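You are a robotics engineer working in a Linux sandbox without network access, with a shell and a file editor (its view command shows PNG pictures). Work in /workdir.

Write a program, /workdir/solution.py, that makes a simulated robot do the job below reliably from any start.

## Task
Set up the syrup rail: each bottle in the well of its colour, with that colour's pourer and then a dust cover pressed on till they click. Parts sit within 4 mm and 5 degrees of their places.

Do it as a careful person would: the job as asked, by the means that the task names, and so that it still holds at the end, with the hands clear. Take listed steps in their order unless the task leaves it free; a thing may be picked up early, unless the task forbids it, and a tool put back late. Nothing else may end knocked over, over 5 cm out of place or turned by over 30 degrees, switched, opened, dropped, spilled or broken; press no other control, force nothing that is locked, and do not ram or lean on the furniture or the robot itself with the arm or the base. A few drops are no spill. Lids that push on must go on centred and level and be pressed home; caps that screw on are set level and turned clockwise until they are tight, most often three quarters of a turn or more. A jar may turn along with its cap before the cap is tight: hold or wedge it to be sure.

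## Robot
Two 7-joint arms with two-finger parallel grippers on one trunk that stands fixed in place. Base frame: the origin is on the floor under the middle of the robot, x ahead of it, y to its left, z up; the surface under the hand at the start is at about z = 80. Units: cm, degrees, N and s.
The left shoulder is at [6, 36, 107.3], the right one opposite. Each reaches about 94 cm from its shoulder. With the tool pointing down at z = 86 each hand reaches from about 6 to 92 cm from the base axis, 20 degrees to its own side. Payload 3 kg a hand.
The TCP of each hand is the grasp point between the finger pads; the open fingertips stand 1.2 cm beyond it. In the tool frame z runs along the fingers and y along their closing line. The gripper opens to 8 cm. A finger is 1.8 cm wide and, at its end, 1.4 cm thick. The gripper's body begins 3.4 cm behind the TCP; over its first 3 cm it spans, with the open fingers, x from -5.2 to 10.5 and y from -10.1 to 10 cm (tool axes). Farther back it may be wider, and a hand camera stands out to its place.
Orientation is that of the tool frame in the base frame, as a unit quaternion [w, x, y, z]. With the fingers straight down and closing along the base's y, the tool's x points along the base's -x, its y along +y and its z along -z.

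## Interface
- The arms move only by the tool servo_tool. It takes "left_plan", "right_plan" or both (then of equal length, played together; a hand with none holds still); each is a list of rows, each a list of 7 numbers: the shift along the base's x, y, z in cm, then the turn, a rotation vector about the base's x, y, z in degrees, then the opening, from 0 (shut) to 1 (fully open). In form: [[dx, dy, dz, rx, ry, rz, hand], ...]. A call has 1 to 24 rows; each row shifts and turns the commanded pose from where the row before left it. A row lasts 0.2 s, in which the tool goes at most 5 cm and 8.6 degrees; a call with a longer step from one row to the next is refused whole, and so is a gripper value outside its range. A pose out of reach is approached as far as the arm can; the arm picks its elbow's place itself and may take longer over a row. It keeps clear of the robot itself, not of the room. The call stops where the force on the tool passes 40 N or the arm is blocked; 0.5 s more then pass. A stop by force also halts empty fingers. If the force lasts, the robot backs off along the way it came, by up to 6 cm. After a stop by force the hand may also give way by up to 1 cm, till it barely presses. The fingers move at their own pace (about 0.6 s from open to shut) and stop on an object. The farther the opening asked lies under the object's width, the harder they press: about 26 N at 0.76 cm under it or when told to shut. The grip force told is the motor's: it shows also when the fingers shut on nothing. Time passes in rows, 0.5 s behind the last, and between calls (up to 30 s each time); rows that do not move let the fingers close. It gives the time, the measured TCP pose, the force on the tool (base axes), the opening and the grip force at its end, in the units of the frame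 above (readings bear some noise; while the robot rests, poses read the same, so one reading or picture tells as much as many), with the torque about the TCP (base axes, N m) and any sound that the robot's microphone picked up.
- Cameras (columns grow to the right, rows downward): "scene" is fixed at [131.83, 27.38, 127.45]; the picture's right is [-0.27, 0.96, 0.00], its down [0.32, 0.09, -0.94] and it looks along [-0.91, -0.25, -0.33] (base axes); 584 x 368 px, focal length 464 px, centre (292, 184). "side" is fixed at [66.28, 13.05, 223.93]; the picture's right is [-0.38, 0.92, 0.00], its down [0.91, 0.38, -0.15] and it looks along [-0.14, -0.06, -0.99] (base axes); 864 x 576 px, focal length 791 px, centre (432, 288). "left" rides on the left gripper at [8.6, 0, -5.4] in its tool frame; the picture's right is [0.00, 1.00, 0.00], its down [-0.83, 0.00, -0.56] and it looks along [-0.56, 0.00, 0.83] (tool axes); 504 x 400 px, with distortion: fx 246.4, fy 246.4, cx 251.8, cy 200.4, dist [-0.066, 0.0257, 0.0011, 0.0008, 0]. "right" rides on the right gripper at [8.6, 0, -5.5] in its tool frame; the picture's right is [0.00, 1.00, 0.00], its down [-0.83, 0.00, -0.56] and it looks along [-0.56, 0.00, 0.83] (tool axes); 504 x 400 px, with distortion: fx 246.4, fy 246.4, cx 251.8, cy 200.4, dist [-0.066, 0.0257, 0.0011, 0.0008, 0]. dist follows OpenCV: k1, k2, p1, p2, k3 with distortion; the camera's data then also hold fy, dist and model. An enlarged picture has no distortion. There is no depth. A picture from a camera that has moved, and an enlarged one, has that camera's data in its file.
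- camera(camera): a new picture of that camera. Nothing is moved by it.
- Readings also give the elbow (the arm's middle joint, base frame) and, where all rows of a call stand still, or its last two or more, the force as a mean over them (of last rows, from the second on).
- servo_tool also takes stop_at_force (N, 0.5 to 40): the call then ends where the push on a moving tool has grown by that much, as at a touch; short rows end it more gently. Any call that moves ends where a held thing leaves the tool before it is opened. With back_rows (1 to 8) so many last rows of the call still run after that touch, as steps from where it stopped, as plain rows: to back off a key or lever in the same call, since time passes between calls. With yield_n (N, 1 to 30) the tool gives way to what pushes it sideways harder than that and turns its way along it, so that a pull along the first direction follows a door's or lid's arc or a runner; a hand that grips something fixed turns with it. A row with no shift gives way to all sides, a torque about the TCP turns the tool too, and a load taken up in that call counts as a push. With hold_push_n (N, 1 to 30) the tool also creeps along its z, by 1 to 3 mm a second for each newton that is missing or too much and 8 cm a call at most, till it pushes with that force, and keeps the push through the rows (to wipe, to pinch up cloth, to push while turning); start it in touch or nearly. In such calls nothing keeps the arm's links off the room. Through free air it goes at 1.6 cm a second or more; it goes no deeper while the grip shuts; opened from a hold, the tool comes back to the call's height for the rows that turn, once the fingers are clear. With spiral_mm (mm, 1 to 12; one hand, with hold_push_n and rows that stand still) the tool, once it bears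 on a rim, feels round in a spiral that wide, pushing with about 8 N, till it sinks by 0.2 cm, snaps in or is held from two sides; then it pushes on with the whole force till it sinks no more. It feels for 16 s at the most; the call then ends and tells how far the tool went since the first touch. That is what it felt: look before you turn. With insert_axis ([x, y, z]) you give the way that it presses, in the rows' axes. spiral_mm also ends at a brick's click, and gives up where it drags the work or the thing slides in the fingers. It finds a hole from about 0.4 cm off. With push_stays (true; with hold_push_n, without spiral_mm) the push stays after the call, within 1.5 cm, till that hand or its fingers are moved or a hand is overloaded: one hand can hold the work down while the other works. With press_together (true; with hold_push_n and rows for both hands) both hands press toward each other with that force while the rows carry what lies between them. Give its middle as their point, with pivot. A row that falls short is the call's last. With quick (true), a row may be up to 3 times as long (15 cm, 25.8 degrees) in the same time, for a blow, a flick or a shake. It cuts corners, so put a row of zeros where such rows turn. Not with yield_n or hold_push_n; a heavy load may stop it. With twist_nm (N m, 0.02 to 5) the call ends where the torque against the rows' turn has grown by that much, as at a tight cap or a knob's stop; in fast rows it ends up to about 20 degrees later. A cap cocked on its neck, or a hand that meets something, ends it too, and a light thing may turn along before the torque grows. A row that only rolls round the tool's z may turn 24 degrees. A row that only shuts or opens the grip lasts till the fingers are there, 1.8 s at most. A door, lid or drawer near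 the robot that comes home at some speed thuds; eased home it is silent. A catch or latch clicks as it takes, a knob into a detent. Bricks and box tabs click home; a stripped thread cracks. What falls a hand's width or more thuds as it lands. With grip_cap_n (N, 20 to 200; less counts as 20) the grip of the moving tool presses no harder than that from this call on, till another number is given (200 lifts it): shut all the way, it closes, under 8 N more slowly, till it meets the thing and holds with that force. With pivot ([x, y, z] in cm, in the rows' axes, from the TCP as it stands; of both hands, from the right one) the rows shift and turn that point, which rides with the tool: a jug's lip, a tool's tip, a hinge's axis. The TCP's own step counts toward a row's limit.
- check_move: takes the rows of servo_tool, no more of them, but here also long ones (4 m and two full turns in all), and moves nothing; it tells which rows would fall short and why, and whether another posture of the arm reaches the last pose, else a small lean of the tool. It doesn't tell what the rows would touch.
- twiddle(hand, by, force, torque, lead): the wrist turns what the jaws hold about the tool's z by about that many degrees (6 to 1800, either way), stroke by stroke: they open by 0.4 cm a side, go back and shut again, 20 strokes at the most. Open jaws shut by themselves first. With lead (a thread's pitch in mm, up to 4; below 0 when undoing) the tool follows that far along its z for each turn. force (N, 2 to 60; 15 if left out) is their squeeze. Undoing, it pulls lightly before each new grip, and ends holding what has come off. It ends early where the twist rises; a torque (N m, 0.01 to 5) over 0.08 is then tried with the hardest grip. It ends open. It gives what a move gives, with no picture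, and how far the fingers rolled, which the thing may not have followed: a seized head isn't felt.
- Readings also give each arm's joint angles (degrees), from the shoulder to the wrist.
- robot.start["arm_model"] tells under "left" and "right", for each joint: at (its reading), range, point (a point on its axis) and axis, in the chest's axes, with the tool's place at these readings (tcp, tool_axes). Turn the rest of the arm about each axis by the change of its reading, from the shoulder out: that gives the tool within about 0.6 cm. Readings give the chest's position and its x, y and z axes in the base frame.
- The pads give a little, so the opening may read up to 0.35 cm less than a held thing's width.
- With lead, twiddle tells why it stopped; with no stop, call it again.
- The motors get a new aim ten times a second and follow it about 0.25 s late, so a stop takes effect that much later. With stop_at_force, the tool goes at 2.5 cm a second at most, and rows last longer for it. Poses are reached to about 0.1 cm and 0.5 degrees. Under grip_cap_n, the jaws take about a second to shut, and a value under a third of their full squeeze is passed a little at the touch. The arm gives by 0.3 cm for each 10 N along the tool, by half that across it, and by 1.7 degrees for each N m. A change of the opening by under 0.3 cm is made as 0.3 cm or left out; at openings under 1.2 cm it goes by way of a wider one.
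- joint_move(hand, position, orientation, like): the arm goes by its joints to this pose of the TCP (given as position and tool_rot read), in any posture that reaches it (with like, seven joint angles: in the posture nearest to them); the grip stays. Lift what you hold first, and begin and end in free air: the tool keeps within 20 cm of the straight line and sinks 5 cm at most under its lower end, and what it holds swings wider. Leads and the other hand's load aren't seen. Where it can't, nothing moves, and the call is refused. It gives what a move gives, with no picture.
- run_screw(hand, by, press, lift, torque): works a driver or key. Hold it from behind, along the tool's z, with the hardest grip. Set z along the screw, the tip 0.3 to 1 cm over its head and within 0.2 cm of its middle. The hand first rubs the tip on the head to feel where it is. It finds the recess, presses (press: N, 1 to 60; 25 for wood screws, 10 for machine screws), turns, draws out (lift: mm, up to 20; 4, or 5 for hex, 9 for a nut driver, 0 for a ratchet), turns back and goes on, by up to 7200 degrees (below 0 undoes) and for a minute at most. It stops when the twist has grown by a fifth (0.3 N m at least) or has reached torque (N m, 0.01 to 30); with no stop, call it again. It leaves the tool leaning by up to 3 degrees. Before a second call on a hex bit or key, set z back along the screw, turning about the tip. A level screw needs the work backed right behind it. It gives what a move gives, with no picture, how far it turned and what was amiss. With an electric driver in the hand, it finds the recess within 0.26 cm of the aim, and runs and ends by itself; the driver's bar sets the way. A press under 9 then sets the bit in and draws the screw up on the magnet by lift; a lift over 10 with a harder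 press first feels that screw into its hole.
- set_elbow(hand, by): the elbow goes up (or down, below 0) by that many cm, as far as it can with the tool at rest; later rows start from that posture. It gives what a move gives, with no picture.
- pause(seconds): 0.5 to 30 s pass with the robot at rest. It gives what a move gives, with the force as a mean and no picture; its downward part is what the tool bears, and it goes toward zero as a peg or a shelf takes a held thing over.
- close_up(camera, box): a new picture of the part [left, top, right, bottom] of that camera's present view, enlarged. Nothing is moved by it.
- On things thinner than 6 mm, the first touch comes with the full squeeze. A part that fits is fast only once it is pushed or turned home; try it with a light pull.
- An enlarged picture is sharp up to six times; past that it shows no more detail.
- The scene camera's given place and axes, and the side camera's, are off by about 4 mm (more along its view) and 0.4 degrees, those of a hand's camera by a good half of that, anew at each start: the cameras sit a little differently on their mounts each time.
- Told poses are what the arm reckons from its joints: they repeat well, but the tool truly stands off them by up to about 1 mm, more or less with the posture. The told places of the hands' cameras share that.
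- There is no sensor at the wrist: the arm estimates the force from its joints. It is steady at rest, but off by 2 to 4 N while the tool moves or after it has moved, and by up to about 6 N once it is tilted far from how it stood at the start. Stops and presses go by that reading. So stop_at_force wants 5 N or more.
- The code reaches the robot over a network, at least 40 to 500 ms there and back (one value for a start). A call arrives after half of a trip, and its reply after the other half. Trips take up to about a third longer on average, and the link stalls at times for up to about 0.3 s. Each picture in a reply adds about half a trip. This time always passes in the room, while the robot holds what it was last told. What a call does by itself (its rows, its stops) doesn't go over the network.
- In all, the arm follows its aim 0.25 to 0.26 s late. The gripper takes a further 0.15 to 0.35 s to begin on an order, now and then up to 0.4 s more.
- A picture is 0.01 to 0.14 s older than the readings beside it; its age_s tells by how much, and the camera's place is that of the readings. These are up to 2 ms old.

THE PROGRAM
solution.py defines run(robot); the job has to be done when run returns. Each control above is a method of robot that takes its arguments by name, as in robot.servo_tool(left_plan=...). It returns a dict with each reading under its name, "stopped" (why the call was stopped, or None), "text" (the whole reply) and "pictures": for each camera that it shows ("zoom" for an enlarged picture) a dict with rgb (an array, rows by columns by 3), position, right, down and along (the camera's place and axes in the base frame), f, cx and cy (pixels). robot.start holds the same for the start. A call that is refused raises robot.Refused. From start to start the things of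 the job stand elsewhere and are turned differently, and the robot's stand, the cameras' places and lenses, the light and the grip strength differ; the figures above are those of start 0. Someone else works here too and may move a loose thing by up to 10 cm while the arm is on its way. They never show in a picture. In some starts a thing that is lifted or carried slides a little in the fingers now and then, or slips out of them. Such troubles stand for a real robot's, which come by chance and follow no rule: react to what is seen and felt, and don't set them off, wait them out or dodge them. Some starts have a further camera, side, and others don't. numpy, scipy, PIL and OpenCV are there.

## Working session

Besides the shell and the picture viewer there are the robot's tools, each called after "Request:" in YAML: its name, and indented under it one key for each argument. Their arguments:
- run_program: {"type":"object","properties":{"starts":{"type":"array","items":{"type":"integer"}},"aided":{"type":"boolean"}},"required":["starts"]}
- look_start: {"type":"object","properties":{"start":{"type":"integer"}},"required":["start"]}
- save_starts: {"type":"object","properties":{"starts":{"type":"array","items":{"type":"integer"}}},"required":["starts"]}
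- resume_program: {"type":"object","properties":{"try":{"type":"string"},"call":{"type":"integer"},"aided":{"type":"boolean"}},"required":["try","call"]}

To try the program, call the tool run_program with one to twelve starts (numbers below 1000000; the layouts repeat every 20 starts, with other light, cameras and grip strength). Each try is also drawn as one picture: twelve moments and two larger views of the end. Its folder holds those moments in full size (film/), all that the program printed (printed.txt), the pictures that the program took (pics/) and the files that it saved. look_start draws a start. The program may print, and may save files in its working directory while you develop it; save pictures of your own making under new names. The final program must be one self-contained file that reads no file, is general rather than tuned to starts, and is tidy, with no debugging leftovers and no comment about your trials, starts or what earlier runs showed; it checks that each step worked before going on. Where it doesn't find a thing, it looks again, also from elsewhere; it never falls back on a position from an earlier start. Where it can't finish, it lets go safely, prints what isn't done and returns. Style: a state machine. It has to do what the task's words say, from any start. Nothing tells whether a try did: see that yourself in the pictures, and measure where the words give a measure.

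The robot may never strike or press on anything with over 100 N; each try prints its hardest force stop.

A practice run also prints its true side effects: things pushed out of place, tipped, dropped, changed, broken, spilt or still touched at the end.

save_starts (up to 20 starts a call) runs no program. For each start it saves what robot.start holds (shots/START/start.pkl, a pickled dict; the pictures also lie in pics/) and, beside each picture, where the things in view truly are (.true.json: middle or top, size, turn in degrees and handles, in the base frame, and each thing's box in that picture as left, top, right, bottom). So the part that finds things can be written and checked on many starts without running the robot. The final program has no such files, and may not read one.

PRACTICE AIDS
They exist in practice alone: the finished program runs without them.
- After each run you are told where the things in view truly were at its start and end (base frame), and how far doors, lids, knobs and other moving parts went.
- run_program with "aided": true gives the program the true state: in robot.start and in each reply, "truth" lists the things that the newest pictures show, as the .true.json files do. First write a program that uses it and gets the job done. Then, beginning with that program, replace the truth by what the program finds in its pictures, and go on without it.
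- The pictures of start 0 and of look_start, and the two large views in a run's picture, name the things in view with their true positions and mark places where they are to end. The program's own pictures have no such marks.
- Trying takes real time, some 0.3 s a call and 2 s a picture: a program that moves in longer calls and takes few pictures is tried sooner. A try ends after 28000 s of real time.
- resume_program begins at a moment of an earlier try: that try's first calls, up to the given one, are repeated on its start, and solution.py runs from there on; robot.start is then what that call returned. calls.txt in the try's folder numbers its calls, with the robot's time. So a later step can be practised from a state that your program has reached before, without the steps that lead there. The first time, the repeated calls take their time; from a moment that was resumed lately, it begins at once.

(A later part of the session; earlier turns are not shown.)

```bash
cd /workdir; cat > tools.py <<'E'
import pickle,json,glob,numpy as np
def truth(s):
    out={}
    L=[]
    for f in sorted(glob.glob(f'shots/{s}/pics/*.true.json')):
        for t in json.load(open(f))['things']:
            key=(t['name'],tuple(t['centre']))
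            if key not in out: out[key]=t
    return list(out.values())
def start(s): return pickle.load(open(f'shots/{s}/start.pkl','rb'))
E
python3 -c "
from tools import *
for s in range(20):
    d=start(s)
    print('==',s,list(d['pictures']),d['left_position'],d['right_position'],d['chest position'],d['left_tool_rot'],d['right_tool_rot'], d['pictures']['scene']['position'], d['pictures'].get('side',{}).get('position'))
    for t in sorted(truth(s),key=lambda t:t['name']): print('   ',t['name'],t['centre'],t['size'],t['yaw'],t['foot_top_z'], {k:v for k,v in t.items() if k not in ('name','centre','size','yaw','foot_top_z','box','tilt')} or '')
"
```

```text
== 0 ['scene', 'right', 'left', 'side'] [50.5, 17.87, 112.53] [49.31, -32.91, 114.0] [-0.01, 0.0, 107.29] [0.0, 0.0, 1.0, 0.0] [0.0, 0.0, 1.0, 0.0] [131.83  27.38 127.45] [ 66.28  13.05 223.93]
    clear dust cover [57.8, -19.5, 84.9] [3.4, 3.4, 8.1] -76.0 [80.9, 89.0] 
    clear dust cover [59.3, -25.3, 84.9] [3.4, 3.4, 8.1] -76.0 [80.9, 89.0] 
    clear dust cover [60.7, -31.1, 84.9] [3.4, 3.4, 8.1] -76.0 [80.9, 89.0] 
    clear dust cover [62.2, -36.9, 84.9] [3.4, 3.4, 8.1] -76.0 [80.9, 89.0] 
    green pourer [53.9, -39.0, 85.3] [2.7, 2.7, 7.9] -76.0 [81.3, 89.2] 
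    grenadine syrup bottle [59.6, 32.9, 89.6] [5.0, 5.0, 17.5] -78.0 [80.9, 98.4] 
    honey syrup bottle [49.9, 41.1, 89.6] [5.0, 5.0, 17.5] -98.0 [80.9, 98.4] 
    mint syrup bottle [58.9, 41.8, 89.6] [5.0, 5.0, 17.5] -81.0 [80.9, 98.4] 
    pourer board [56.1, -29.2, 81.7] [24.0, 16.0, 3.5] -76.0 [80.0, 83.5] 
    purple pourer [51.0, -27.3, 85.3] [2.7, 2.7, 7.9] -76.0 [81.3, 89.2] 
    red pourer [52.5, -33.2, 85.3] [2.7, 2.7, 7.9] -76.0 [81.3, 89.2] 
    shot glass [73.0, -38.0, 83.0] [5.0, 4.9, 6.0] -90.0 [80.0, 86.0] 
    syrup bottle board [54.7, 37.0, 80.4] [19.0, 19.0, 0.9] -86.0 [80.0, 80.9] 
    syrup rail [62.5, 4.8, 82.3] [33.0, 9.6, 4.6] -94.0 [80.0, 84.6] 
    violet syrup bottle [50.6, 32.2, 89.6] [5.0, 5.0, 17.5] -90.0 [80.9, 98.4] 
    yellow pourer [49.6, -21.5, 85.3] [2.7, 2.7, 7.9] -76.0 [81.3, 89.2] 
== 1 ['scene', 'right', 'left', 'side'] [67.95, 15.03, 107.36] [46.77, -21.53, 109.62] [-0.01, -0.0, 107.3] [0.0, 0.0, 1.0, 0.0] [0.0, 0.0, 1.0, 0.0] [ 12.03  79.38 125.37] [ 38.77  35.71 181.23]
    bottle cap [90.1, 33.6, 111.2] [3.0, 3.0, 2.4] -102.0 [110.0, 112.4] 
    clear dust cover [59.5, -16.5, 84.9] [3.4, 3.4, 8.1] -79.0 [80.9, 89.0] 
    clear dust cover [60.7, -22.4, 84.9] [3.4, 3.4, 8.1] -79.0 [80.9, 89.0] 
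    clear dust cover [61.9, -28.3, 84.9] [3.4, 3.4, 8.1] -79.0 [80.9, 89.0] 
    clear dust cover [63.1, -34.2, 84.9] [3.4, 3.4, 8.1] -79.0 [80.9, 89.0] 
    green liqueur bottle [90.1, 33.6, 96.7] [7.8, 7.8, 30.7] -102.0 [81.4, 112.1] 
    green pourer [54.7, -35.9, 85.3] [2.7, 2.7, 7.9] -79.0 [81.3, 89.2] 
    grenadine syrup bottle [58.6, 31.9, 89.6] [5.0, 5.0, 17.5] -86.0 [80.9, 98.4] 
    honey syrup bottle [50.2, 41.5, 89.6] [5.0, 5.0, 17.5] -106.0 [80.9, 98.4] 
    mint syrup bottle [59.2, 40.9, 89.6] [5.0, 5.0, 17.5] -89.0 [80.9, 98.4] 
    pourer board [57.3, -26.2, 81.7] [24.0, 16.0, 3.5] -79.0 [80.0, 83.5] 
    purple pourer [52.3, -24.1, 85.3] [2.7, 2.7, 7.9] -79.0 [81.3, 89.2] 
    red pourer [53.5, -30.0, 85.3] [2.7, 2.7, 7.9] -79.0 [81.3, 89.2] 
    syrup rail [62.0, 6.5, 82.3] [33.0, 9.6, 4.6] -77.0 [80.0, 84.6] 
    violet syrup bottle [49.6, 32.5, 89.6] [5.0, 5.0, 17.5] -98.0 [80.9, 98.4] 
    yellow pourer [51.1, -18.2, 85.3] [2.7, 2.7, 7.9] -79.0 [81.3, 89.2] 
== 2 ['scene', 'right', 'left', 'side'] [60.18, 23.55, 108.17] [57.72, -26.42, 108.27] [0.01, 0.0, 107.29] [0.001, 0.001, 1.0, 0.0] [0.0, 0.0, 1.0, 0.0] [ 24.62 -84.04 118.03] [ 84.33 -59.35 152.44]
    bottle cap [71.5, 46.4, 91.6] [2.3, 2.3, 3.3] -80.0 [89.9, 93.2] 
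    clear dust cover [63.6, -20.7, 84.9] [3.4, 3.4, 8.1] -111.0 [80.9, 89.0] 
    clear dust cover [61.4, -26.3, 84.9] [3.4, 3.4, 8.1] -111.0 [80.9, 89.0] 
    clear dust cover [59.2, -31.9, 84.9] [3.4, 3.4, 8.1] -111.0 [80.9, 89.0] 
    clear dust cover [57.0, -37.5, 84.9] [3.4, 3.4, 8.1] -111.0 [80.9, 89.0] 
    green pourer [49.1, -34.4, 85.3] [2.7, 2.7, 7.9] -111.0 [81.3, 89.2] 
    grenadine syrup bottle [62.4, 30.1, 89.6] [5.0, 5.0, 17.5] -82.0 [80.9, 98.4] 
    honey syrup bottle [53.4, 39.0, 89.6] [5.0, 5.0, 17.5] -102.0 [80.9, 98.4] 
    mint syrup bottle [62.4, 39.1, 89.6] [5.0, 5.0, 17.5] -85.0 [80.9, 98.4] 
    pourer board [56.6, -27.6, 81.7] [24.0, 16.0, 3.5] -111.0 [80.0, 83.5] 
    purple pourer [53.5, -23.2, 85.3] [2.7, 2.7, 7.9] -111.0 [81.3, 89.2] 
    red pourer [51.3, -28.8, 85.3] [2.7, 2.7, 7.9] -111.0 [81.3, 89.2] 
    syrup bottle board [57.9, 34.5, 80.4] [19.0, 19.0, 0.9] -90.0 [80.0, 80.9] 
    syrup rail [60.0, 6.1, 82.3] [33.0, 9.6, 4.6] -91.0 [80.0, 84.6] 
    violet syrup bottle [53.4, 30.0, 89.6] [5.0, 5.0, 17.5] -94.0 [80.9, 98.4] 
    yellow pourer [55.7, -17.6, 85.3] [2.7, 2.7, 7.9] -111.0 [81.3, 89.2] 
== 3 ['scene', 'right', 'left', 'side'] [63.12, 18.65, 113.82] [49.19, -32.44, 107.57] [-0.0, 0.01, 107.3] [0.001, 0.0, 1.0, 0.0] [0.001, -0.001, 1.0, 0.0] [ 22.88 115.54 148.77] [ 40.32  11.03 225.05]
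    bottle cap [90.1, 33.6, 111.2] [3.0, 3.0, 2.4] -102.0 [110.0, 112.4] 
    clear dust cover [56.1, -20.8, 84.9] [3.4, 3.4, 8.1] -90.0 [80.9, 89.0] 
    clear dust cover [56.1, -26.8, 84.9] [3.4, 3.4, 8.1] -90.0 [80.9, 89.0] 
    clear dust cover [56.2, -32.8, 84.9] [3.4, 3.4, 8.1] -90.0 [80.9, 89.0] 
    clear dust cover [56.2, -38.8, 84.9] [3.4, 3.4, 8.1] -90.0 [80.9, 89.0] 
    green pourer [47.7, -38.8, 85.3] [2.7, 2.7, 7.9] -90.0 [81.3, 89.2] 
    grenadine syrup bottle [59.2, 32.6, 89.6] [5.0, 5.0, 17.5] -78.0 [80.9, 98.4] 
    honey syrup bottle [49.6, 41.0, 89.6] [5.0, 5.0, 17.5] -98.0 [80.9, 98.4] 
    mint syrup bottle [58.6, 41.6, 89.6] [5.0, 5.0, 17.5] -81.0 [80.9, 98.4] 
    pourer board [52.1, -29.8, 81.7] [24.0, 16.0, 3.5] -90.0 [80.0, 83.5] 
    purple pourer [47.6, -26.8, 85.3] [2.7, 2.7, 7.9] -90.0 [81.3, 89.2] 
    red pourer [47.7, -32.8, 85.3] [2.7, 2.7, 7.9] -90.0 [81.3, 89.2] 
    shot glass [73.0, -38.0, 83.0] [5.0, 4.9, 6.0] -90.0 [80.0, 86.0] 
    syrup rail [62.7, 4.4, 82.3] [33.0, 9.6, 4.6] -115.0 [80.0, 84.6] 
    violet syrup bottle [50.2, 32.0, 89.6] [5.0, 5.0, 17.5] -90.0 [80.9, 98.4] 
    yellow pourer [47.6, -20.8, 85.3] [2.7, 2.7, 7.9] -90.0 [81.3, 89.2] 
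== 4 ['scene', 'right', 'left', 'side'] [57.96, 14.13, 105.03] [46.23, -28.44, 114.37] [0.0, 0.01, 107.3] [0.0, 0.002, 1.0, 0.001] [0.0, 0.0, 1.0, 0.0] [123.7   48.73 119.49] [ 71.8    9.72 185.11]
    bottle cap [71.5, 46.4, 91.6] [2.3, 2.3, 3.3] -80.0 [89.9, 93.2] 
    clear dust cover [61.0, -17.8, 84.9] [3.4, 3.4, 8.1] -93.0 [80.9, 89.0] 
    clear dust cover [60.6, -23.8, 84.9] [3.4, 3.4, 8.1] -93.0 [80.9, 89.0] 
    clear dust cover [60.3, -29.7, 84.9] [3.4, 3.4, 8.1] -93.0 [80.9, 89.0] 
    clear dust cover [59.9, -35.7, 84.9] [3.4, 3.4, 8.1] -93.0 [80.9, 89.0] 
    green pourer [51.4, -35.2, 85.3] [2.7, 2.7, 7.9] -93.0 [81.3, 89.2] 
    grenadine syrup bottle [58.5, 30.4, 89.6] [5.0, 5.0, 17.5] -87.0 [80.9, 98.4] 
    honey syrup bottle [50.3, 40.1, 89.6] [5.0, 5.0, 17.5] -107.0 [80.9, 98.4] 
    mint syrup bottle [59.2, 39.3, 89.6] [5.0, 5.0, 17.5] -90.0 [80.9, 98.4] 
    pourer board [56.5, -26.5, 81.7] [24.0, 16.0, 3.5] -93.0 [80.0, 83.5] 
    purple pourer [52.1, -23.2, 85.3] [2.7, 2.7, 7.9] -93.0 [81.3, 89.2] 
    red pourer [51.8, -29.2, 85.3] [2.7, 2.7, 7.9] -93.0 [81.3, 89.2] 
    syrup bottle board [54.4, 35.2, 80.4] [19.0, 19.0, 0.9] -95.0 [80.0, 80.9] 
    syrup rail [69.5, 6.1, 82.3] [33.0, 9.6, 4.6] -91.0 [80.0, 84.6] 
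    violet syrup bottle [49.5, 31.1, 89.6] [5.0, 5.0, 17.5] -99.0 [80.9, 98.4] 
    yellow pourer [52.5, -17.3, 85.3] [2.7, 2.7, 7.9] -93.0 [81.3, 89.2] 
== 5 ['scene', 'right', 'left', 'side'] [54.42, 18.49, 112.38] [44.71, -30.54, 106.85] [-0.01, -0.04, 107.29] [0.0, 0.0, 1.0, 0.0] [-0.001, -0.001, 1.0, 0.0] [ 54.57  88.34 128.14] [ 81.56 -14.86 184.12]
    clear dust cover [64.8, -21.8, 84.9] [3.4, 3.4, 8.1] -94.0 [80.9, 89.0] 
    clear dust cover [64.4, -27.8, 84.9] [3.4, 3.4, 8.1] -94.0 [80.9, 89.0] 
    clear dust cover [64.0, -33.8, 84.9] [3.4, 3.4, 8.1] -94.0 [80.9, 89.0] 
    clear dust cover [63.6, -39.7, 84.9] [3.4, 3.4, 8.1] -94.0 [80.9, 89.0] 
    green pourer [55.1, -39.2, 85.3] [2.7, 2.7, 7.9] -94.0 [81.3, 89.2] 
    grenadine syrup bottle [61.6, 32.5, 89.6] [5.0, 5.0, 17.5] -83.0 [80.9, 98.4] 
    honey syrup bottle [52.7, 41.7, 89.6] [5.0, 5.0, 17.5] -103.0 [80.9, 98.4] 
    mint syrup bottle [61.7, 41.5, 89.6] [5.0, 5.0, 17.5] -86.0 [80.9, 98.4] 
    pourer board [60.2, -30.5, 81.7] [24.0, 16.0, 3.5] -94.0 [80.0, 83.5] 
    purple pourer [55.9, -27.2, 85.3] [2.7, 2.7, 7.9] -94.0 [81.3, 89.2] 
    red pourer [55.5, -33.2, 85.3] [2.7, 2.7, 7.9] -94.0 [81.3, 89.2] 
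    shot glass [73.0, -38.0, 83.0] [5.0, 4.9, 6.0] -90.0 [80.0, 86.0] 
    syrup bottle board [57.2, 37.1, 80.4] [19.0, 19.0, 0.9] -91.0 [80.0, 80.9] 
    syrup rail [63.9, 5.4, 82.3] [33.0, 9.6, 4.6] -77.0 [80.0, 84.6] 
    violet syrup bottle [52.6, 32.7, 89.6] [5.0, 5.0, 17.5] -95.0 [80.9, 98.4] 
    yellow pourer [56.3, -21.2, 85.3] [2.7, 2.7, 7.9] -94.0 [81.3, 89.2] 
== 6 ['scene', 'right', 'left', 'side'] [60.13, 17.42, 108.09] [50.05, -36.84, 104.89] [-0.01, -0.01, 107.3] [0.0, 0.0, 1.0, 0.0] [0.0, 0.0, 1.0, 0.0] [ -2.26 -65.23 133.15] [ 60.69  26.7  220.95]
    clear dust cover [63.2, -21.0, 84.9] [3.4, 3.4, 8.1] -102.0 [80.9, 89.0] 
    clear dust cover [61.9, -26.9, 84.9] [3.4, 3.4, 8.1] -102.0 [80.9, 89.0] 
    clear dust cover [60.6, -32.7, 84.9] [3.4, 3.4, 8.1] -102.0 [80.9, 89.0] 
    clear dust cover [59.3, -38.6, 84.9] [3.4, 3.4, 8.1] -102.0 [80.9, 89.0] 
    green pourer [51.0, -36.8, 85.3] [2.7, 2.7, 7.9] -102.0 [81.3, 89.2] 
    grenadine syrup bottle [61.2, 30.4, 89.6] [5.0, 5.0, 17.5] -73.0 [80.9, 98.4] 
    honey syrup bottle [50.9, 38.0, 89.6] [5.0, 5.0, 17.5] -93.0 [80.9, 98.4] 
    mint syrup bottle [59.8, 39.3, 89.6] [5.0, 5.0, 17.5] -76.0 [80.9, 98.4] 
    pourer board [57.3, -28.9, 81.7] [24.0, 16.0, 3.5] -102.0 [80.0, 83.5] 
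    purple pourer [53.6, -25.0, 85.3] [2.7, 2.7, 7.9] -102.0 [81.3, 89.2] 
    red pourer [52.3, -30.9, 85.3] [2.7, 2.7, 7.9] -102.0 [81.3, 89.2] 
    shot glass [73.0, -38.0, 83.0] [5.0, 4.9, 6.0] -90.0 [80.0, 86.0] 
    syrup bottle board [56.0, 34.2, 80.4] [19.0, 19.0, 0.9] -81.0 [80.0, 80.9] 
    syrup rail [65.0, 3.4, 82.3] [33.0, 9.6, 4.6] -93.0 [80.0, 84.6] 
    violet syrup bottle [52.3, 29.1, 89.6] [5.0, 5.0, 17.5] -85.0 [80.9, 98.4] 
    yellow pourer [54.9, -19.2, 85.3] [2.7, 2.7, 7.9] -102.0 [81.3, 89.2] 
== 7 ['scene', 'right', 'left', 'side'] [58.36, 17.34, 107.81] [54.97, -28.07, 115.28] [0.0, -0.01, 107.3] [0.0, 0.0, 1.0, 0.0] [0.0, 0.0, 1.0, 0.0] [ 81.22  80.17 129.24] [ 80.76   9.08 182.77]
    bottle cap [71.5, 46.4, 91.6] [2.3, 2.3, 3.3] -80.0 [89.9, 93.2] 
    clear dust cover [59.0, -20.9, 84.9] [3.4, 3.4, 8.1] -96.0 [80.9, 89.0] 
    clear dust cover [58.4, -26.9, 84.9] [3.4, 3.4, 8.1] -96.0 [80.9, 89.0] 
    clear dust cover [57.7, -32.8, 84.9] [3.4, 3.4, 8.1] -96.0 [80.9, 89.0] 
    clear dust cover [57.0, -38.8, 84.9] [3.4, 3.4, 8.1] -96.0 [80.9, 89.0] 
    green pourer [48.6, -37.8, 85.3] [2.7, 2.7, 7.9] -96.0 [81.3, 89.2] 
    grenadine syrup bottle [61.5, 33.3, 89.6] [5.0, 5.0, 17.5] -81.0 [80.9, 98.4] 
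    honey syrup bottle [52.3, 42.1, 89.6] [5.0, 5.0, 17.5] -101.0 [80.9, 98.4] 
    mint syrup bottle [61.3, 42.3, 89.6] [5.0, 5.0, 17.5] -84.0 [80.9, 98.4] 
    pourer board [54.1, -29.4, 81.7] [24.0, 16.0, 3.5] -96.0 [80.0, 83.5] 
    purple pourer [49.9, -25.9, 85.3] [2.7, 2.7, 7.9] -96.0 [81.3, 89.2] 
    red pourer [49.2, -31.9, 85.3] [2.7, 2.7, 7.9] -96.0 [81.3, 89.2] 
    syrup bottle board [56.9, 37.7, 80.4] [19.0, 19.0, 0.9] -89.0 [80.0, 80.9] 
    syrup rail [59.3, 9.0, 82.3] [33.0, 9.6, 4.6] -87.0 [80.0, 84.6] 
    violet syrup bottle [52.5, 33.1, 89.6] [5.0, 5.0, 17.5] -93.0 [80.9, 98.4] 
    yellow pourer [50.6, -20.0, 85.3] [2.7, 2.7, 7.9] -96.0 [81.3, 89.2] 
== 8 ['scene', 'right', 'left', 'side'] [66.87, 20.27, 110.35] [62.13, -29.7, 112.36] [-0.01, 0.02, 107.29] [0.0, 0.0, 1.0, 0.001] [0.0, 0.0, 1.0, 0.0] [  4.26  75.89 117.35] [ 42.52  13.72 187.22]
    bottle cap [90.1, 33.5, 111.2] [3.0, 3.0, 2.4] -102.0 [110.0, 112.4] 
    bottle cap [71.5, 46.4, 91.6] [2.3, 2.3, 3.3] -80.0 [89.9, 93.2] 
    clear dust cover [59.8, -19.8, 84.9] [3.4, 3.4, 8.1] -83.0 [80.9, 89.0] 
    clear dust cover [60.5, -25.8, 84.9] [3.4, 3.4, 8.1] -83.0 [80.9, 89.0] 
    clear dust cover [61.2, -31.7, 84.9] [3.4, 3.4, 8.1] -83.0 [80.9, 89.0] 
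    clear dust cover [62.0, -37.7, 84.9] [3.4, 3.4, 8.1] -83.0 [80.9, 89.0] 
    green pourer [53.5, -38.7, 85.3] [2.7, 2.7, 7.9] -83.0 [81.3, 89.2] 
    grenadine syrup bottle [59.4, 28.4, 89.6] [5.0, 5.0, 17.5] -83.0 [80.9, 98.4] 
    honey syrup bottle [50.5, 37.5, 89.6] [5.0, 5.0, 17.5] -103.0 [80.9, 98.4] 
    mint syrup bottle [59.5, 37.4, 89.6] [5.0, 5.0, 17.5] -86.0 [80.9, 98.4] 
    pourer board [56.9, -29.2, 81.7] [24.0, 16.0, 3.5] -83.0 [80.0, 83.5] 
    purple pourer [52.1, -26.8, 85.3] [2.7, 2.7, 7.9] -83.0 [81.3, 89.2] 
    red pourer [52.8, -32.8, 85.3] [2.7, 2.7, 7.9] -83.0 [81.3, 89.2] 
    syrup rail [60.3, 4.0, 82.3] [33.0, 9.6, 4.6] -96.0 [80.0, 84.6] 
    violet syrup bottle [50.4, 28.5, 89.6] [5.0, 5.0, 17.5] -95.0 [80.9, 98.4] 
    yellow pourer [51.3, -20.9, 85.3] [2.7, 2.7, 7.9] -83.0 [81.3, 89.2] 
== 9 ['scene', 'right', 'left', 'side'] [67.37, 14.94, 114.5] [48.78, -26.36, 104.81] [0.0, 0.0, 107.3] [-0.001, 0.002, 1.0, 0.001] [0.0, 0.0, 1.0, 0.0] [ 86.49  76.98 133.74] [ 56.4    0.66 225.62]
    bottle cap [90.1, 33.5, 111.2] [3.0, 3.0, 2.4] -102.0 [110.0, 112.4] 
    clear dust cover [62.9, -21.9, 84.9] [3.4, 3.4, 8.1] -99.0 [80.9, 89.0] 
    clear dust cover [62.0, -27.9, 84.9] [3.4, 3.4, 8.1] -99.0 [80.9, 89.0] 
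    clear dust cover [61.1, -33.8, 84.9] [3.4, 3.4, 8.1] -99.0 [80.9, 89.0] 
    clear dust cover [60.2, -39.7, 84.9] [3.4, 3.4, 8.1] -99.0 [80.9, 89.0] 
    green pourer [51.8, -38.5, 85.3] [2.7, 2.7, 7.9] -99.0 [81.3, 89.2] 
    grenadine syrup bottle [60.0, 32.9, 89.6] [5.0, 5.0, 17.5] -79.0 [80.9, 98.4] 
    honey syrup bottle [50.5, 41.3, 89.6] [5.0, 5.0, 17.5] -99.0 [80.9, 98.4] 
    mint syrup bottle [59.5, 41.8, 89.6] [5.0, 5.0, 17.5] -82.0 [80.9, 98.4] 
    pourer board [57.6, -30.2, 81.7] [24.0, 16.0, 3.5] -99.0 [80.0, 83.5] 
    purple pourer [53.6, -26.6, 85.3] [2.7, 2.7, 7.9] -99.0 [81.3, 89.2] 
    red pourer [52.7, -32.5, 85.3] [2.7, 2.7, 7.9] -99.0 [81.3, 89.2] 
    shot glass [73.0, -38.0, 83.0] [5.0, 4.9, 6.0] -90.0 [80.0, 86.0] 
    syrup rail [60.6, 8.5, 82.3] [33.0, 9.6, 4.6] -100.0 [80.0, 84.6] 
    violet syrup bottle [51.0, 32.4, 89.6] [5.0, 5.0, 17.5] -91.0 [80.9, 98.4] 
    yellow pourer [54.5, -20.7, 85.3] [2.7, 2.7, 7.9] -99.0 [81.3, 89.2] 
== 10 ['scene', 'right', 'left', 'side'] [63.48, 11.47, 110.66] [59.78, -32.43, 109.33] [0.01, -0.01, 107.31] [0.0, 0.0, 1.0, 0.0] [0.0, 0.001, 1.0, 0.0] [  6.61  73.87 133.52] [ 30.89  29.5  182.54]
    bottle cap [90.1, 33.5, 111.2] [3.0, 3.0, 2.4] -102.0 [110.0, 112.4] 
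    clear dust cover [60.7, -18.2, 84.9] [3.4, 3.4, 8.1] -91.0 [80.9, 89.0] 
    clear dust cover [60.6, -24.2, 84.9] [3.4, 3.4, 8.1] -91.0 [80.9, 89.0] 
    clear dust cover [60.5, -30.2, 84.9] [3.4, 3.4, 8.1] -91.0 [80.9, 89.0] 
    clear dust cover [60.3, -36.2, 84.9] [3.4, 3.4, 8.1] -91.0 [80.9, 89.0] 
    green pourer [51.8, -36.0, 85.3] [2.7, 2.7, 7.9] -91.0 [81.3, 89.2] 
    grenadine syrup bottle [59.7, 29.0, 89.6] [5.0, 5.0, 17.5] -91.0 [80.9, 98.4] 
    honey syrup bottle [52.2, 39.2, 89.6] [5.0, 5.0, 17.5] -111.0 [80.9, 98.4] 
    mint syrup bottle [61.1, 37.8, 89.6] [5.0, 5.0, 17.5] -94.0 [80.9, 98.4] 
    pourer board [56.5, -27.1, 81.7] [24.0, 16.0, 3.5] -91.0 [80.0, 83.5] 
    purple pourer [52.1, -24.0, 85.3] [2.7, 2.7, 7.9] -91.0 [81.3, 89.2] 
    red pourer [52.0, -30.0, 85.3] [2.7, 2.7, 7.9] -91.0 [81.3, 89.2] 
    shot glass [73.0, -38.0, 83.0] [5.0, 4.9, 6.0] -90.0 [80.0, 86.0] 
    syrup rail [59.6, 4.5, 82.3] [33.0, 9.6, 4.6] -99.0 [80.0, 84.6] 
    violet syrup bottle [50.8, 30.4, 89.6] [5.0, 5.0, 17.5] -103.0 [80.9, 98.4] 
    yellow pourer [52.2, -18.0, 85.3] [2.7, 2.7, 7.9] -91.0 [81.3, 89.2] 
== 11 ['scene', 'right', 'left', 'side'] [56.21, 14.93, 113.6] [54.71, -26.68, 112.38] [0.0, -0.0, 107.31] [0.0, 0.0, 1.0, -0.001] [0.0, -0.001, 1.0, 0.0] [105.33 -57.51 126.89] [ 56.35  24.21 186.62]
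    clear dust cover [62.4, -16.6, 84.9] [3.4, 3.4, 8.1] -103.0 [80.9, 89.0] 
    clear dust cover [61.0, -22.4, 84.9] [3.4, 3.4, 8.1] -103.0 [80.9, 89.0] 
    clear dust cover [59.7, -28.3, 84.9] [3.4, 3.4, 8.1] -103.0 [80.9, 89.0] 
    clear dust cover [58.3, -34.1, 84.9] [3.4, 3.4, 8.1] -103.0 [80.9, 89.0] 
    green pourer [50.0, -32.2, 85.3] [2.7, 2.7, 7.9] -103.0 [81.3, 89.2] 
    grenadine syrup bottle [59.4, 33.4, 89.6] [5.0, 5.0, 17.5] -94.0 [80.9, 98.4] 
    honey syrup bottle [52.5, 44.1, 89.6] [5.0, 5.0, 17.5] -114.0 [80.9, 98.4] 
    mint syrup bottle [61.3, 42.2, 89.6] [5.0, 5.0, 17.5] -97.0 [80.9, 98.4] 
    pourer board [56.5, -24.4, 81.7] [24.0, 16.0, 3.5] -103.0 [80.0, 83.5] 
    purple pourer [52.7, -20.5, 85.3] [2.7, 2.7, 7.9] -103.0 [81.3, 89.2] 
    red pourer [51.4, -26.4, 85.3] [2.7, 2.7, 7.9] -103.0 [81.3, 89.2] 
    shot glass [73.0, -38.0, 83.0] [5.0, 4.9, 6.0] -90.0 [80.0, 86.0] 
    syrup bottle board [56.0, 38.7, 80.4] [19.0, 19.0, 0.9] -102.0 [80.0, 80.9] 
    syrup rail [65.7, 8.6, 82.3] [33.0, 9.6, 4.6] -89.0 [80.0, 84.6] 
    violet syrup bottle [50.6, 35.3, 89.6] [5.0, 5.0, 17.5] -106.0 [80.9, 98.4] 
    yellow pourer [54.1, -14.7, 85.3] [2.7, 2.7, 7.9] -103.0 [81.3, 89.2] 
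== 12 ['scene', 'right', 'left', 'side'] [60.48, 16.87, 105.17] [46.41, -28.32, 115.05] [-0.02, -0.0, 107.3] [0.0, 0.0, 1.0, 0.0] [-0.001, 0.0, 1.0, 0.001] [ 50.99 -88.8  119.94] [ 60.3    7.16 226.99]
    bottle cap [71.5, 46.4, 91.6] [2.3, 2.3, 3.3] -80.0 [89.9, 93.2] 
    bottle cap [90.1, 33.5, 111.2] [3.0, 3.0, 2.4] -102.0 [110.0, 112.4] 
    clear dust cover [59.4, -20.1, 84.9] [3.4, 3.4, 8.1] -75.0 [80.9, 89.0] 
    clear dust cover [61.0, -25.9, 84.9] [3.4, 3.4, 8.1] -75.0 [80.9, 89.0] 
    clear dust cover [62.6, -31.7, 84.9] [3.4, 3.4, 8.1] -75.0 [80.9, 89.0] 
    clear dust cover [64.2, -37.5, 84.9] [3.4, 3.4, 8.1] -75.0 [80.9, 89.0] 
    green pourer [56.0, -39.7, 85.3] [2.7, 2.7, 7.9] -75.0 [81.3, 89.2] 
    grenadine syrup bottle [60.4, 33.3, 89.6] [5.0, 5.0, 17.5] -70.0 [80.9, 98.4] 
    honey syrup bottle [49.7, 40.3, 89.6] [5.0, 5.0, 17.5] -90.0 [80.9, 98.4] 
    mint syrup bottle [58.5, 42.1, 89.6] [5.0, 5.0, 17.5] -73.0 [80.9, 98.4] 
    purple pourer [52.8, -28.1, 85.3] [2.7, 2.7, 7.9] -75.0 [81.3, 89.2] 
    red pourer [54.4, -33.9, 85.3] [2.7, 2.7, 7.9] -75.0 [81.3, 89.2] 
    syrup bottle board [55.0, 36.8, 80.4] [19.0, 19.0, 0.9] -78.0 [80.0, 80.9] 
    syrup rail [63.7, 6.1, 82.3] [33.0, 9.6, 4.6] -107.0 [80.0, 84.6] 
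    violet syrup bottle [51.5, 31.5, 89.6] [5.0, 5.0, 17.5] -82.0 [80.9, 98.4] 
    yellow pourer [51.2, -22.4, 85.3] [2.7, 2.7, 7.9] -75.0 [81.3, 89.2] 
== 13 ['scene', 'right', 'left', 'side'] [54.27, 16.74, 115.2] [48.22, -31.03, 107.35] [0.01, 0.01, 107.3] [0.0, 0.0, 1.0, 0.0] [0.0, -0.001, 1.0, 0.0] [ 11.   -74.79 125.41] [ 79.04  16.58 223.45]
    clear dust cover [62.8, -19.7, 84.9] [3.4, 3.4, 8.1] -89.0 [80.9, 89.0] 
    clear dust cover [62.8, -25.7, 84.9] [3.4, 3.4, 8.1] -89.0 [80.9, 89.0] 
    clear dust cover [62.9, -31.7, 84.9] [3.4, 3.4, 8.1] -89.0 [80.9, 89.0] 
    clear dust cover [63.0, -37.7, 84.9] [3.4, 3.4, 8.1] -89.0 [80.9, 89.0] 
    green pourer [54.5, -37.8, 85.3] [2.7, 2.7, 7.9] -89.0 [81.3, 89.2] 
    grenadine syrup bottle [59.7, 32.8, 89.6] [5.0, 5.0, 17.5] -80.0 [80.9, 98.4] 
    honey syrup bottle [50.3, 41.4, 89.6] [5.0, 5.0, 17.5] -100.0 [80.9, 98.4] 
    mint syrup bottle [59.3, 41.8, 89.6] [5.0, 5.0, 17.5] -83.0 [80.9, 98.4] 
    pourer board [58.9, -28.8, 81.7] [24.0, 16.0, 3.5] -89.0 [80.0, 83.5] 
    purple pourer [54.3, -25.8, 85.3] [2.7, 2.7, 7.9] -89.0 [81.3, 89.2] 
    red pourer [54.4, -31.8, 85.3] [2.7, 2.7, 7.9] -89.0 [81.3, 89.2] 
    shot glass [73.0, -38.0, 83.0] [5.0, 4.9, 6.0] -90.0 [80.0, 86.0] 
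    syrup bottle board [55.0, 37.1, 80.4] [19.0, 19.0, 0.9] -88.0 [80.0, 80.9] 
    syrup rail [69.1, 6.9, 82.3] [33.0, 9.6, 4.6] -109.0 [80.0, 84.6] 
    violet syrup bottle [50.7, 32.4, 89.6] [5.0, 5.0, 17.5] -92.0 [80.9, 98.4] 
    yellow pourer [54.3, -19.8, 85.3] [2.7, 2.7, 7.9] -89.0 [81.3, 89.2] 
== 14 ['scene', 'right', 'left', 'side'] [50.5, 9.95, 108.63] [58.2, -36.68, 107.92] [-0.01, 0.02, 107.3] [0.0, 0.0, 1.0, 0.0] [0.001, 0.001, 1.0, 0.0] [ 32.82  82.88 129.42] [ 56.63  35.7  218.17]
    clear dust cover [57.9, -20.3, 84.9] [3.4, 3.4, 8.1] -76.0 [80.9, 89.0] 
    clear dust cover [59.3, -26.1, 84.9] [3.4, 3.4, 8.1] -76.0 [80.9, 89.0] 
    clear dust cover [60.8, -31.9, 84.9] [3.4, 3.4, 8.1] -76.0 [80.9, 89.0] 
    clear dust cover [62.2, -37.8, 84.9] [3.4, 3.4, 8.1] -76.0 [80.9, 89.0] 
    green pourer [54.0, -39.8, 85.3] [2.7, 2.7, 7.9] -76.0 [81.3, 89.2] 
    grenadine syrup bottle [59.9, 29.0, 89.6] [5.0, 5.0, 17.5] -89.0 [80.9, 98.4] 
    highball glass [82.0, -46.0, 87.3] [5.9, 5.8, 14.6] -90.0 [80.0, 94.6] 
    honey syrup bottle [52.0, 39.0, 89.6] [5.0, 5.0, 17.5] -109.0 [80.9, 98.4] 
    mint syrup bottle [60.9, 38.0, 89.6] [5.0, 5.0, 17.5] -92.0 [80.9, 98.4] 
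    pourer board [56.2, -30.0, 81.7] [24.0, 16.0, 3.5] -76.0 [80.0, 83.5] 
    purple pourer [51.1, -28.2, 85.3] [2.7, 2.7, 7.9] -76.0 [81.3, 89.2] 
    red pourer [52.5, -34.0, 85.3] [2.7, 2.7, 7.9] -76.0 [81.3, 89.2] 
    shot glass [73.0, -38.0, 83.0] [5.0, 4.9, 6.0] -90.0 [80.0, 86.0] 
    syrup rail [63.2, 3.6, 82.3] [33.0, 9.6, 4.6] -89.0 [80.0, 84.6] 
    violet syrup bottle [50.9, 30.1, 89.6] [5.0, 5.0, 17.5] -101.0 [80.9, 98.4] 
    yellow pourer [49.7, -22.3, 85.3] [2.7, 2.7, 7.9] -76.0 [81.3, 89.2] 
== 15 ['scene', 'right', 'left', 'side'] [56.81, 18.67, 105.62] [44.68, -28.57, 104.6] [0.02, 0.01, 107.29] [0.001, 0.001, 1.0, 0.0] [0.001, 0.0, 1.0, 0.0] [134.27 -13.28 134.17] [ 70.77   4.3  189.39]
    bottle cap [71.5, 46.4, 91.6] [2.3, 2.3, 3.3] -80.0 [89.9, 93.2] 
    clear dust cover [57.1, -18.8, 84.9] [3.4, 3.4, 8.1] -91.0 [80.9, 89.0] 
    clear dust cover [57.0, -24.8, 84.9] [3.4, 3.4, 8.1] -91.0 [80.9, 89.0] 
    clear dust cover [56.9, -30.8, 84.9] [3.4, 3.4, 8.1] -91.0 [80.9, 89.0] 
    clear dust cover [56.8, -36.8, 84.9] [3.4, 3.4, 8.1] -91.0 [80.9, 89.0] 
    green pourer [48.3, -36.7, 85.3] [2.7, 2.7, 7.9] -91.0 [81.3, 89.2] 
    grenadine syrup bottle [58.6, 33.4, 89.6] [5.0, 5.0, 17.5] -87.0 [80.9, 98.4] 
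    honey syrup bottle [50.4, 43.1, 89.6] [5.0, 5.0, 17.5] -107.0 [80.9, 98.4] 
    mint syrup bottle [59.4, 42.3, 89.6] [5.0, 5.0, 17.5] -90.0 [80.9, 98.4] 
    pourer board [53.0, -27.7, 81.7] [24.0, 16.0, 3.5] -91.0 [80.0, 83.5] 
    purple pourer [48.5, -24.7, 85.3] [2.7, 2.7, 7.9] -91.0 [81.3, 89.2] 
    red pourer [48.4, -30.7, 85.3] [2.7, 2.7, 7.9] -91.0 [81.3, 89.2] 
    syrup bottle board [54.5, 38.2, 80.4] [19.0, 19.0, 0.9] -95.0 [80.0, 80.9] 
    syrup rail [69.5, 7.1, 82.3] [33.0, 9.6, 4.6] -78.0 [80.0, 84.6] 
    violet syrup bottle [49.7, 34.1, 89.6] [5.0, 5.0, 17.5] -99.0 [80.9, 98.4] 
    yellow pourer [48.6, -18.7, 85.3] [2.7, 2.7, 7.9] -91.0 [81.3, 89.2] 
== 16 ['scene', 'right', 'left', 'side'] [57.99, 21.69, 113.81] [51.51, -35.65, 106.1] [0.01, 0.01, 107.32] [0.001, 0.0, 1.0, 0.0] [0.001, 0.0, 1.0, 0.0] [ -2.8  -66.89 131.9 ] [ 71.48  21.86 221.34]
    bottle cap [90.1, 33.6, 111.2] [3.0, 3.0, 2.4] -102.0 [110.0, 112.4] 
    clear dust cover [64.0, -22.7, 84.9] [3.4, 3.4, 8.1] -108.0 [80.9, 89.0] 
    clear dust cover [62.2, -28.4, 84.9] [3.4, 3.4, 8.1] -108.0 [80.9, 89.0] 
    clear dust cover [60.4, -34.2, 84.9] [3.4, 3.4, 8.1] -108.0 [80.9, 89.0] 
    clear dust cover [58.6, -39.9, 84.9] [3.4, 3.4, 8.1] -108.0 [80.9, 89.0] 
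    green pourer [50.5, -37.3, 85.3] [2.7, 2.7, 7.9] -108.0 [81.3, 89.2] 
    grenadine syrup bottle [61.1, 31.8, 89.6] [5.0, 5.0, 17.5] -84.0 [80.9, 98.4] 
    honey syrup bottle [52.4, 41.2, 89.6] [5.0, 5.0, 17.5] -104.0 [80.9, 98.4] 
    mint syrup bottle [61.4, 40.8, 89.6] [5.0, 5.0, 17.5] -87.0 [80.9, 98.4] 
    pourer board [57.5, -30.1, 81.7] [24.0, 16.0, 3.5] -108.0 [80.0, 83.5] 
    purple pourer [54.1, -25.9, 85.3] [2.7, 2.7, 7.9] -108.0 [81.3, 89.2] 
    red pourer [52.3, -31.6, 85.3] [2.7, 2.7, 7.9] -108.0 [81.3, 89.2] 
    shot glass [73.0, -38.0, 83.0] [5.0, 4.9, 6.0] -90.0 [80.0, 86.0] 
    syrup rail [61.0, 6.9, 82.3] [33.0, 9.6, 4.6] -72.0 [80.0, 84.6] 
    violet syrup bottle [52.1, 32.2, 89.6] [5.0, 5.0, 17.5] -96.0 [80.9, 98.4] 
    yellow pourer [55.9, -20.2, 85.3] [2.7, 2.7, 7.9] -108.0 [81.3, 89.2] 
== 17 ['scene', 'right', 'left', 'side'] [50.79, 22.64, 105.69] [56.52, -35.19, 105.36] [0.0, -0.01, 107.3] [0.0, -0.001, 1.0, -0.001] [0.0, 0.0, 1.0, 0.0] [ 54.01  93.39 121.25] [ 62.09  13.35 189.57]
    clear dust cover [62.6, -16.7, 84.9] [3.4, 3.4, 8.1] -89.0 [80.9, 89.0] 
    clear dust cover [62.8, -22.7, 84.9] [3.4, 3.4, 8.1] -89.0 [80.9, 89.0] 
    clear dust cover [62.9, -28.7, 84.9] [3.4, 3.4, 8.1] -89.0 [80.9, 89.0] 
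    clear dust cover [63.1, -34.7, 84.9] [3.4, 3.4, 8.1] -89.0 [80.9, 89.0] 
    green pourer [54.6, -34.9, 85.3] [2.7, 2.7, 7.9] -89.0 [81.3, 89.2] 
    grenadine syrup bottle [58.9, 34.7, 89.6] [5.0, 5.0, 17.5] -81.0 [80.9, 98.4] 
    honey syrup bottle [49.7, 43.6, 89.6] [5.0, 5.0, 17.5] -101.0 [80.9, 98.4] 
    mint syrup bottle [58.7, 43.7, 89.6] [5.0, 5.0, 17.5] -84.0 [80.9, 98.4] 
    pourer board [58.8, -25.8, 81.7] [24.0, 16.0, 3.5] -89.0 [80.0, 83.5] 
    purple pourer [54.3, -22.9, 85.3] [2.7, 2.7, 7.9] -89.0 [81.3, 89.2] 
    red pourer [54.4, -28.9, 85.3] [2.7, 2.7, 7.9] -89.0 [81.3, 89.2] 
    shot glass [73.0, -38.0, 83.0] [5.0, 4.9, 6.0] -90.0 [80.0, 86.0] 
    syrup bottle board [54.3, 39.2, 80.4] [19.0, 19.0, 0.9] -89.0 [80.0, 80.9] 
    syrup rail [67.2, 9.5, 82.3] [33.0, 9.6, 4.6] -112.0 [80.0, 84.6] 
    violet syrup bottle [49.9, 34.6, 89.6] [5.0, 5.0, 17.5] -93.0 [80.9, 98.4] 
    yellow pourer [54.1, -16.9, 85.3] [2.7, 2.7, 7.9] -89.0 [81.3, 89.2] 
== 18 ['scene', 'right', 'left', 'side'] [52.74, 14.09, 114.28] [52.99, -37.14, 107.58] [0.0, -0.01, 107.3] [0.0, 0.0, 1.0, 0.0] [0.0, 0.0, 1.0, 0.0] [  3.12  76.87 128.62] [ 70.88  19.45 187.04]
    clear dust cover [62.9, -21.9, 84.9] [3.4, 3.4, 8.1] -92.0 [80.9, 89.0] 
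    clear dust cover [62.7, -27.9, 84.9] [3.4, 3.4, 8.1] -92.0 [80.9, 89.0] 
    clear dust cover [62.5, -33.9, 84.9] [3.4, 3.4, 8.1] -92.0 [80.9, 89.0] 
    clear dust cover [62.3, -39.9, 84.9] [3.4, 3.4, 8.1] -92.0 [80.9, 89.0] 
    green pourer [53.8, -39.6, 85.3] [2.7, 2.7, 7.9] -92.0 [81.3, 89.2] 
    grenadine syrup bottle [60.9, 33.3, 89.6] [5.0, 5.0, 17.5] -72.0 [80.9, 98.4] 
    highball glass [82.0, -46.0, 87.3] [5.9, 5.8, 14.6] -90.0 [80.0, 94.6] 
    honey syrup bottle [50.5, 40.6, 89.6] [5.0, 5.0, 17.5] -92.0 [80.9, 98.4] 
    mint syrup bottle [59.4, 42.2, 89.6] [5.0, 5.0, 17.5] -75.0 [80.9, 98.4] 
    pourer board [58.6, -30.7, 81.7] [24.0, 16.0, 3.5] -92.0 [80.0, 83.5] 
    purple pourer [54.2, -27.6, 85.3] [2.7, 2.7, 7.9] -92.0 [81.3, 89.2] 
    red pourer [54.0, -33.6, 85.3] [2.7, 2.7, 7.9] -92.0 [81.3, 89.2] 
    shot glass [73.0, -38.0, 83.0] [5.0, 4.9, 6.0] -90.0 [80.0, 86.0] 
    syrup rail [59.6, 4.3, 82.3] [33.0, 9.6, 4.6] -79.0 [80.0, 84.6] 
    violet syrup bottle [52.1, 31.7, 89.6] [5.0, 5.0, 17.5] -84.0 [80.9, 98.4] 
    yellow pourer [54.4, -21.6, 85.3] [2.7, 2.7, 7.9] -92.0 [81.3, 89.2] 
== 19 ['scene', 'right', 'left', 'side'] [60.58, 13.6, 112.84] [59.09, -29.32, 111.11] [0.01, 0.0, 107.3] [0.0, 0.0, 1.0, 0.0] [0.0, -0.001, 1.0, -0.001] [ 26.05 113.56 149.2 ] [ 67.44  27.38 183.96]
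    bottle cap [90.1, 33.5, 111.2] [3.0, 3.0, 2.4] -102.0 [110.0, 112.4] 
    clear dust cover [60.0, -19.0, 84.9] [3.4, 3.4, 8.1] -94.0 [80.9, 89.0] 
    clear dust cover [59.6, -25.0, 84.9] [3.4, 3.4, 8.1] -94.0 [80.9, 89.0] 
    clear dust cover [59.2, -31.0, 84.9] [3.4, 3.4, 8.1] -94.0 [80.9, 89.0] 
    clear dust cover [58.9, -37.0, 84.9] [3.4, 3.4, 8.1] -94.0 [80.9, 89.0] 
    green pourer [50.4, -36.5, 85.3] [2.7, 2.7, 7.9] -94.0 [81.3, 89.2] 
    grenadine syrup bottle [58.3, 29.9, 89.6] [5.0, 5.0, 17.5] -80.0 [80.9, 98.4] 
    honey syrup bottle [49.0, 38.6, 89.6] [5.0, 5.0, 17.5] -100.0 [80.9, 98.4] 
    mint syrup bottle [58.0, 38.9, 89.6] [5.0, 5.0, 17.5] -83.0 [80.9, 98.4] 
    pourer board [55.4, -27.8, 81.7] [24.0, 16.0, 3.5] -94.0 [80.0, 83.5] 
    purple pourer [51.1, -24.5, 85.3] [2.7, 2.7, 7.9] -94.0 [81.3, 89.2] 
    red pourer [50.8, -30.5, 85.3] [2.7, 2.7, 7.9] -94.0 [81.3, 89.2] 
    shot glass [73.0, -38.0, 83.0] [5.0, 4.9, 6.0] -90.0 [80.0, 86.0] 
    syrup rail [66.8, 5.6, 82.3] [33.0, 9.6, 4.6] -75.0 [80.0, 84.6] 
    violet syrup bottle [49.3, 29.6, 89.6] [5.0, 5.0, 17.5] -92.0 [80.9, 98.4] 
    yellow pourer [51.5, -18.5, 85.3] [2.7, 2.7, 7.9] -94.0 [81.3, 89.2] 
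```

```bash
cd /workdir; mkdir -p v; cat >> tools.py <<'E'
import cv2
def montage(ims,cols,path,scale=1):
    h=max(i.shape[0] for i in ims); w=max(i.shape[1] for i in ims)
    rows=(len(ims)+cols-1)//cols
    M=np.zeros((rows*h,cols*w,3),np.uint8)
    for k,i in enumerate(ims):
        M[k//cols*h:k//cols*h+i.shape[0],k%cols*w:k%cols*w+i.shape[1]]=i
    if scale!=1: M=cv2.resize(M,None,fx=scale,fy=scale,interpolation=cv2.INTER_AREA if scale<1 else cv2.INTER_CUBIC)
    cv2.imwrite(path,M[...,::-1])
E
python3 -c "
from tools import *
montage([start(s)['pictures']['right']['rgb'] for s in range(12)],4,'v/r.png')
montage([start(s)['pictures']['left']['rgb'] for s in range(12)],4,'v/l.png')
montage([start(s)['pictures']['scene']['rgb'] for s in range(12)],3,'v/s.png')
"
```

```text
(no output)
```

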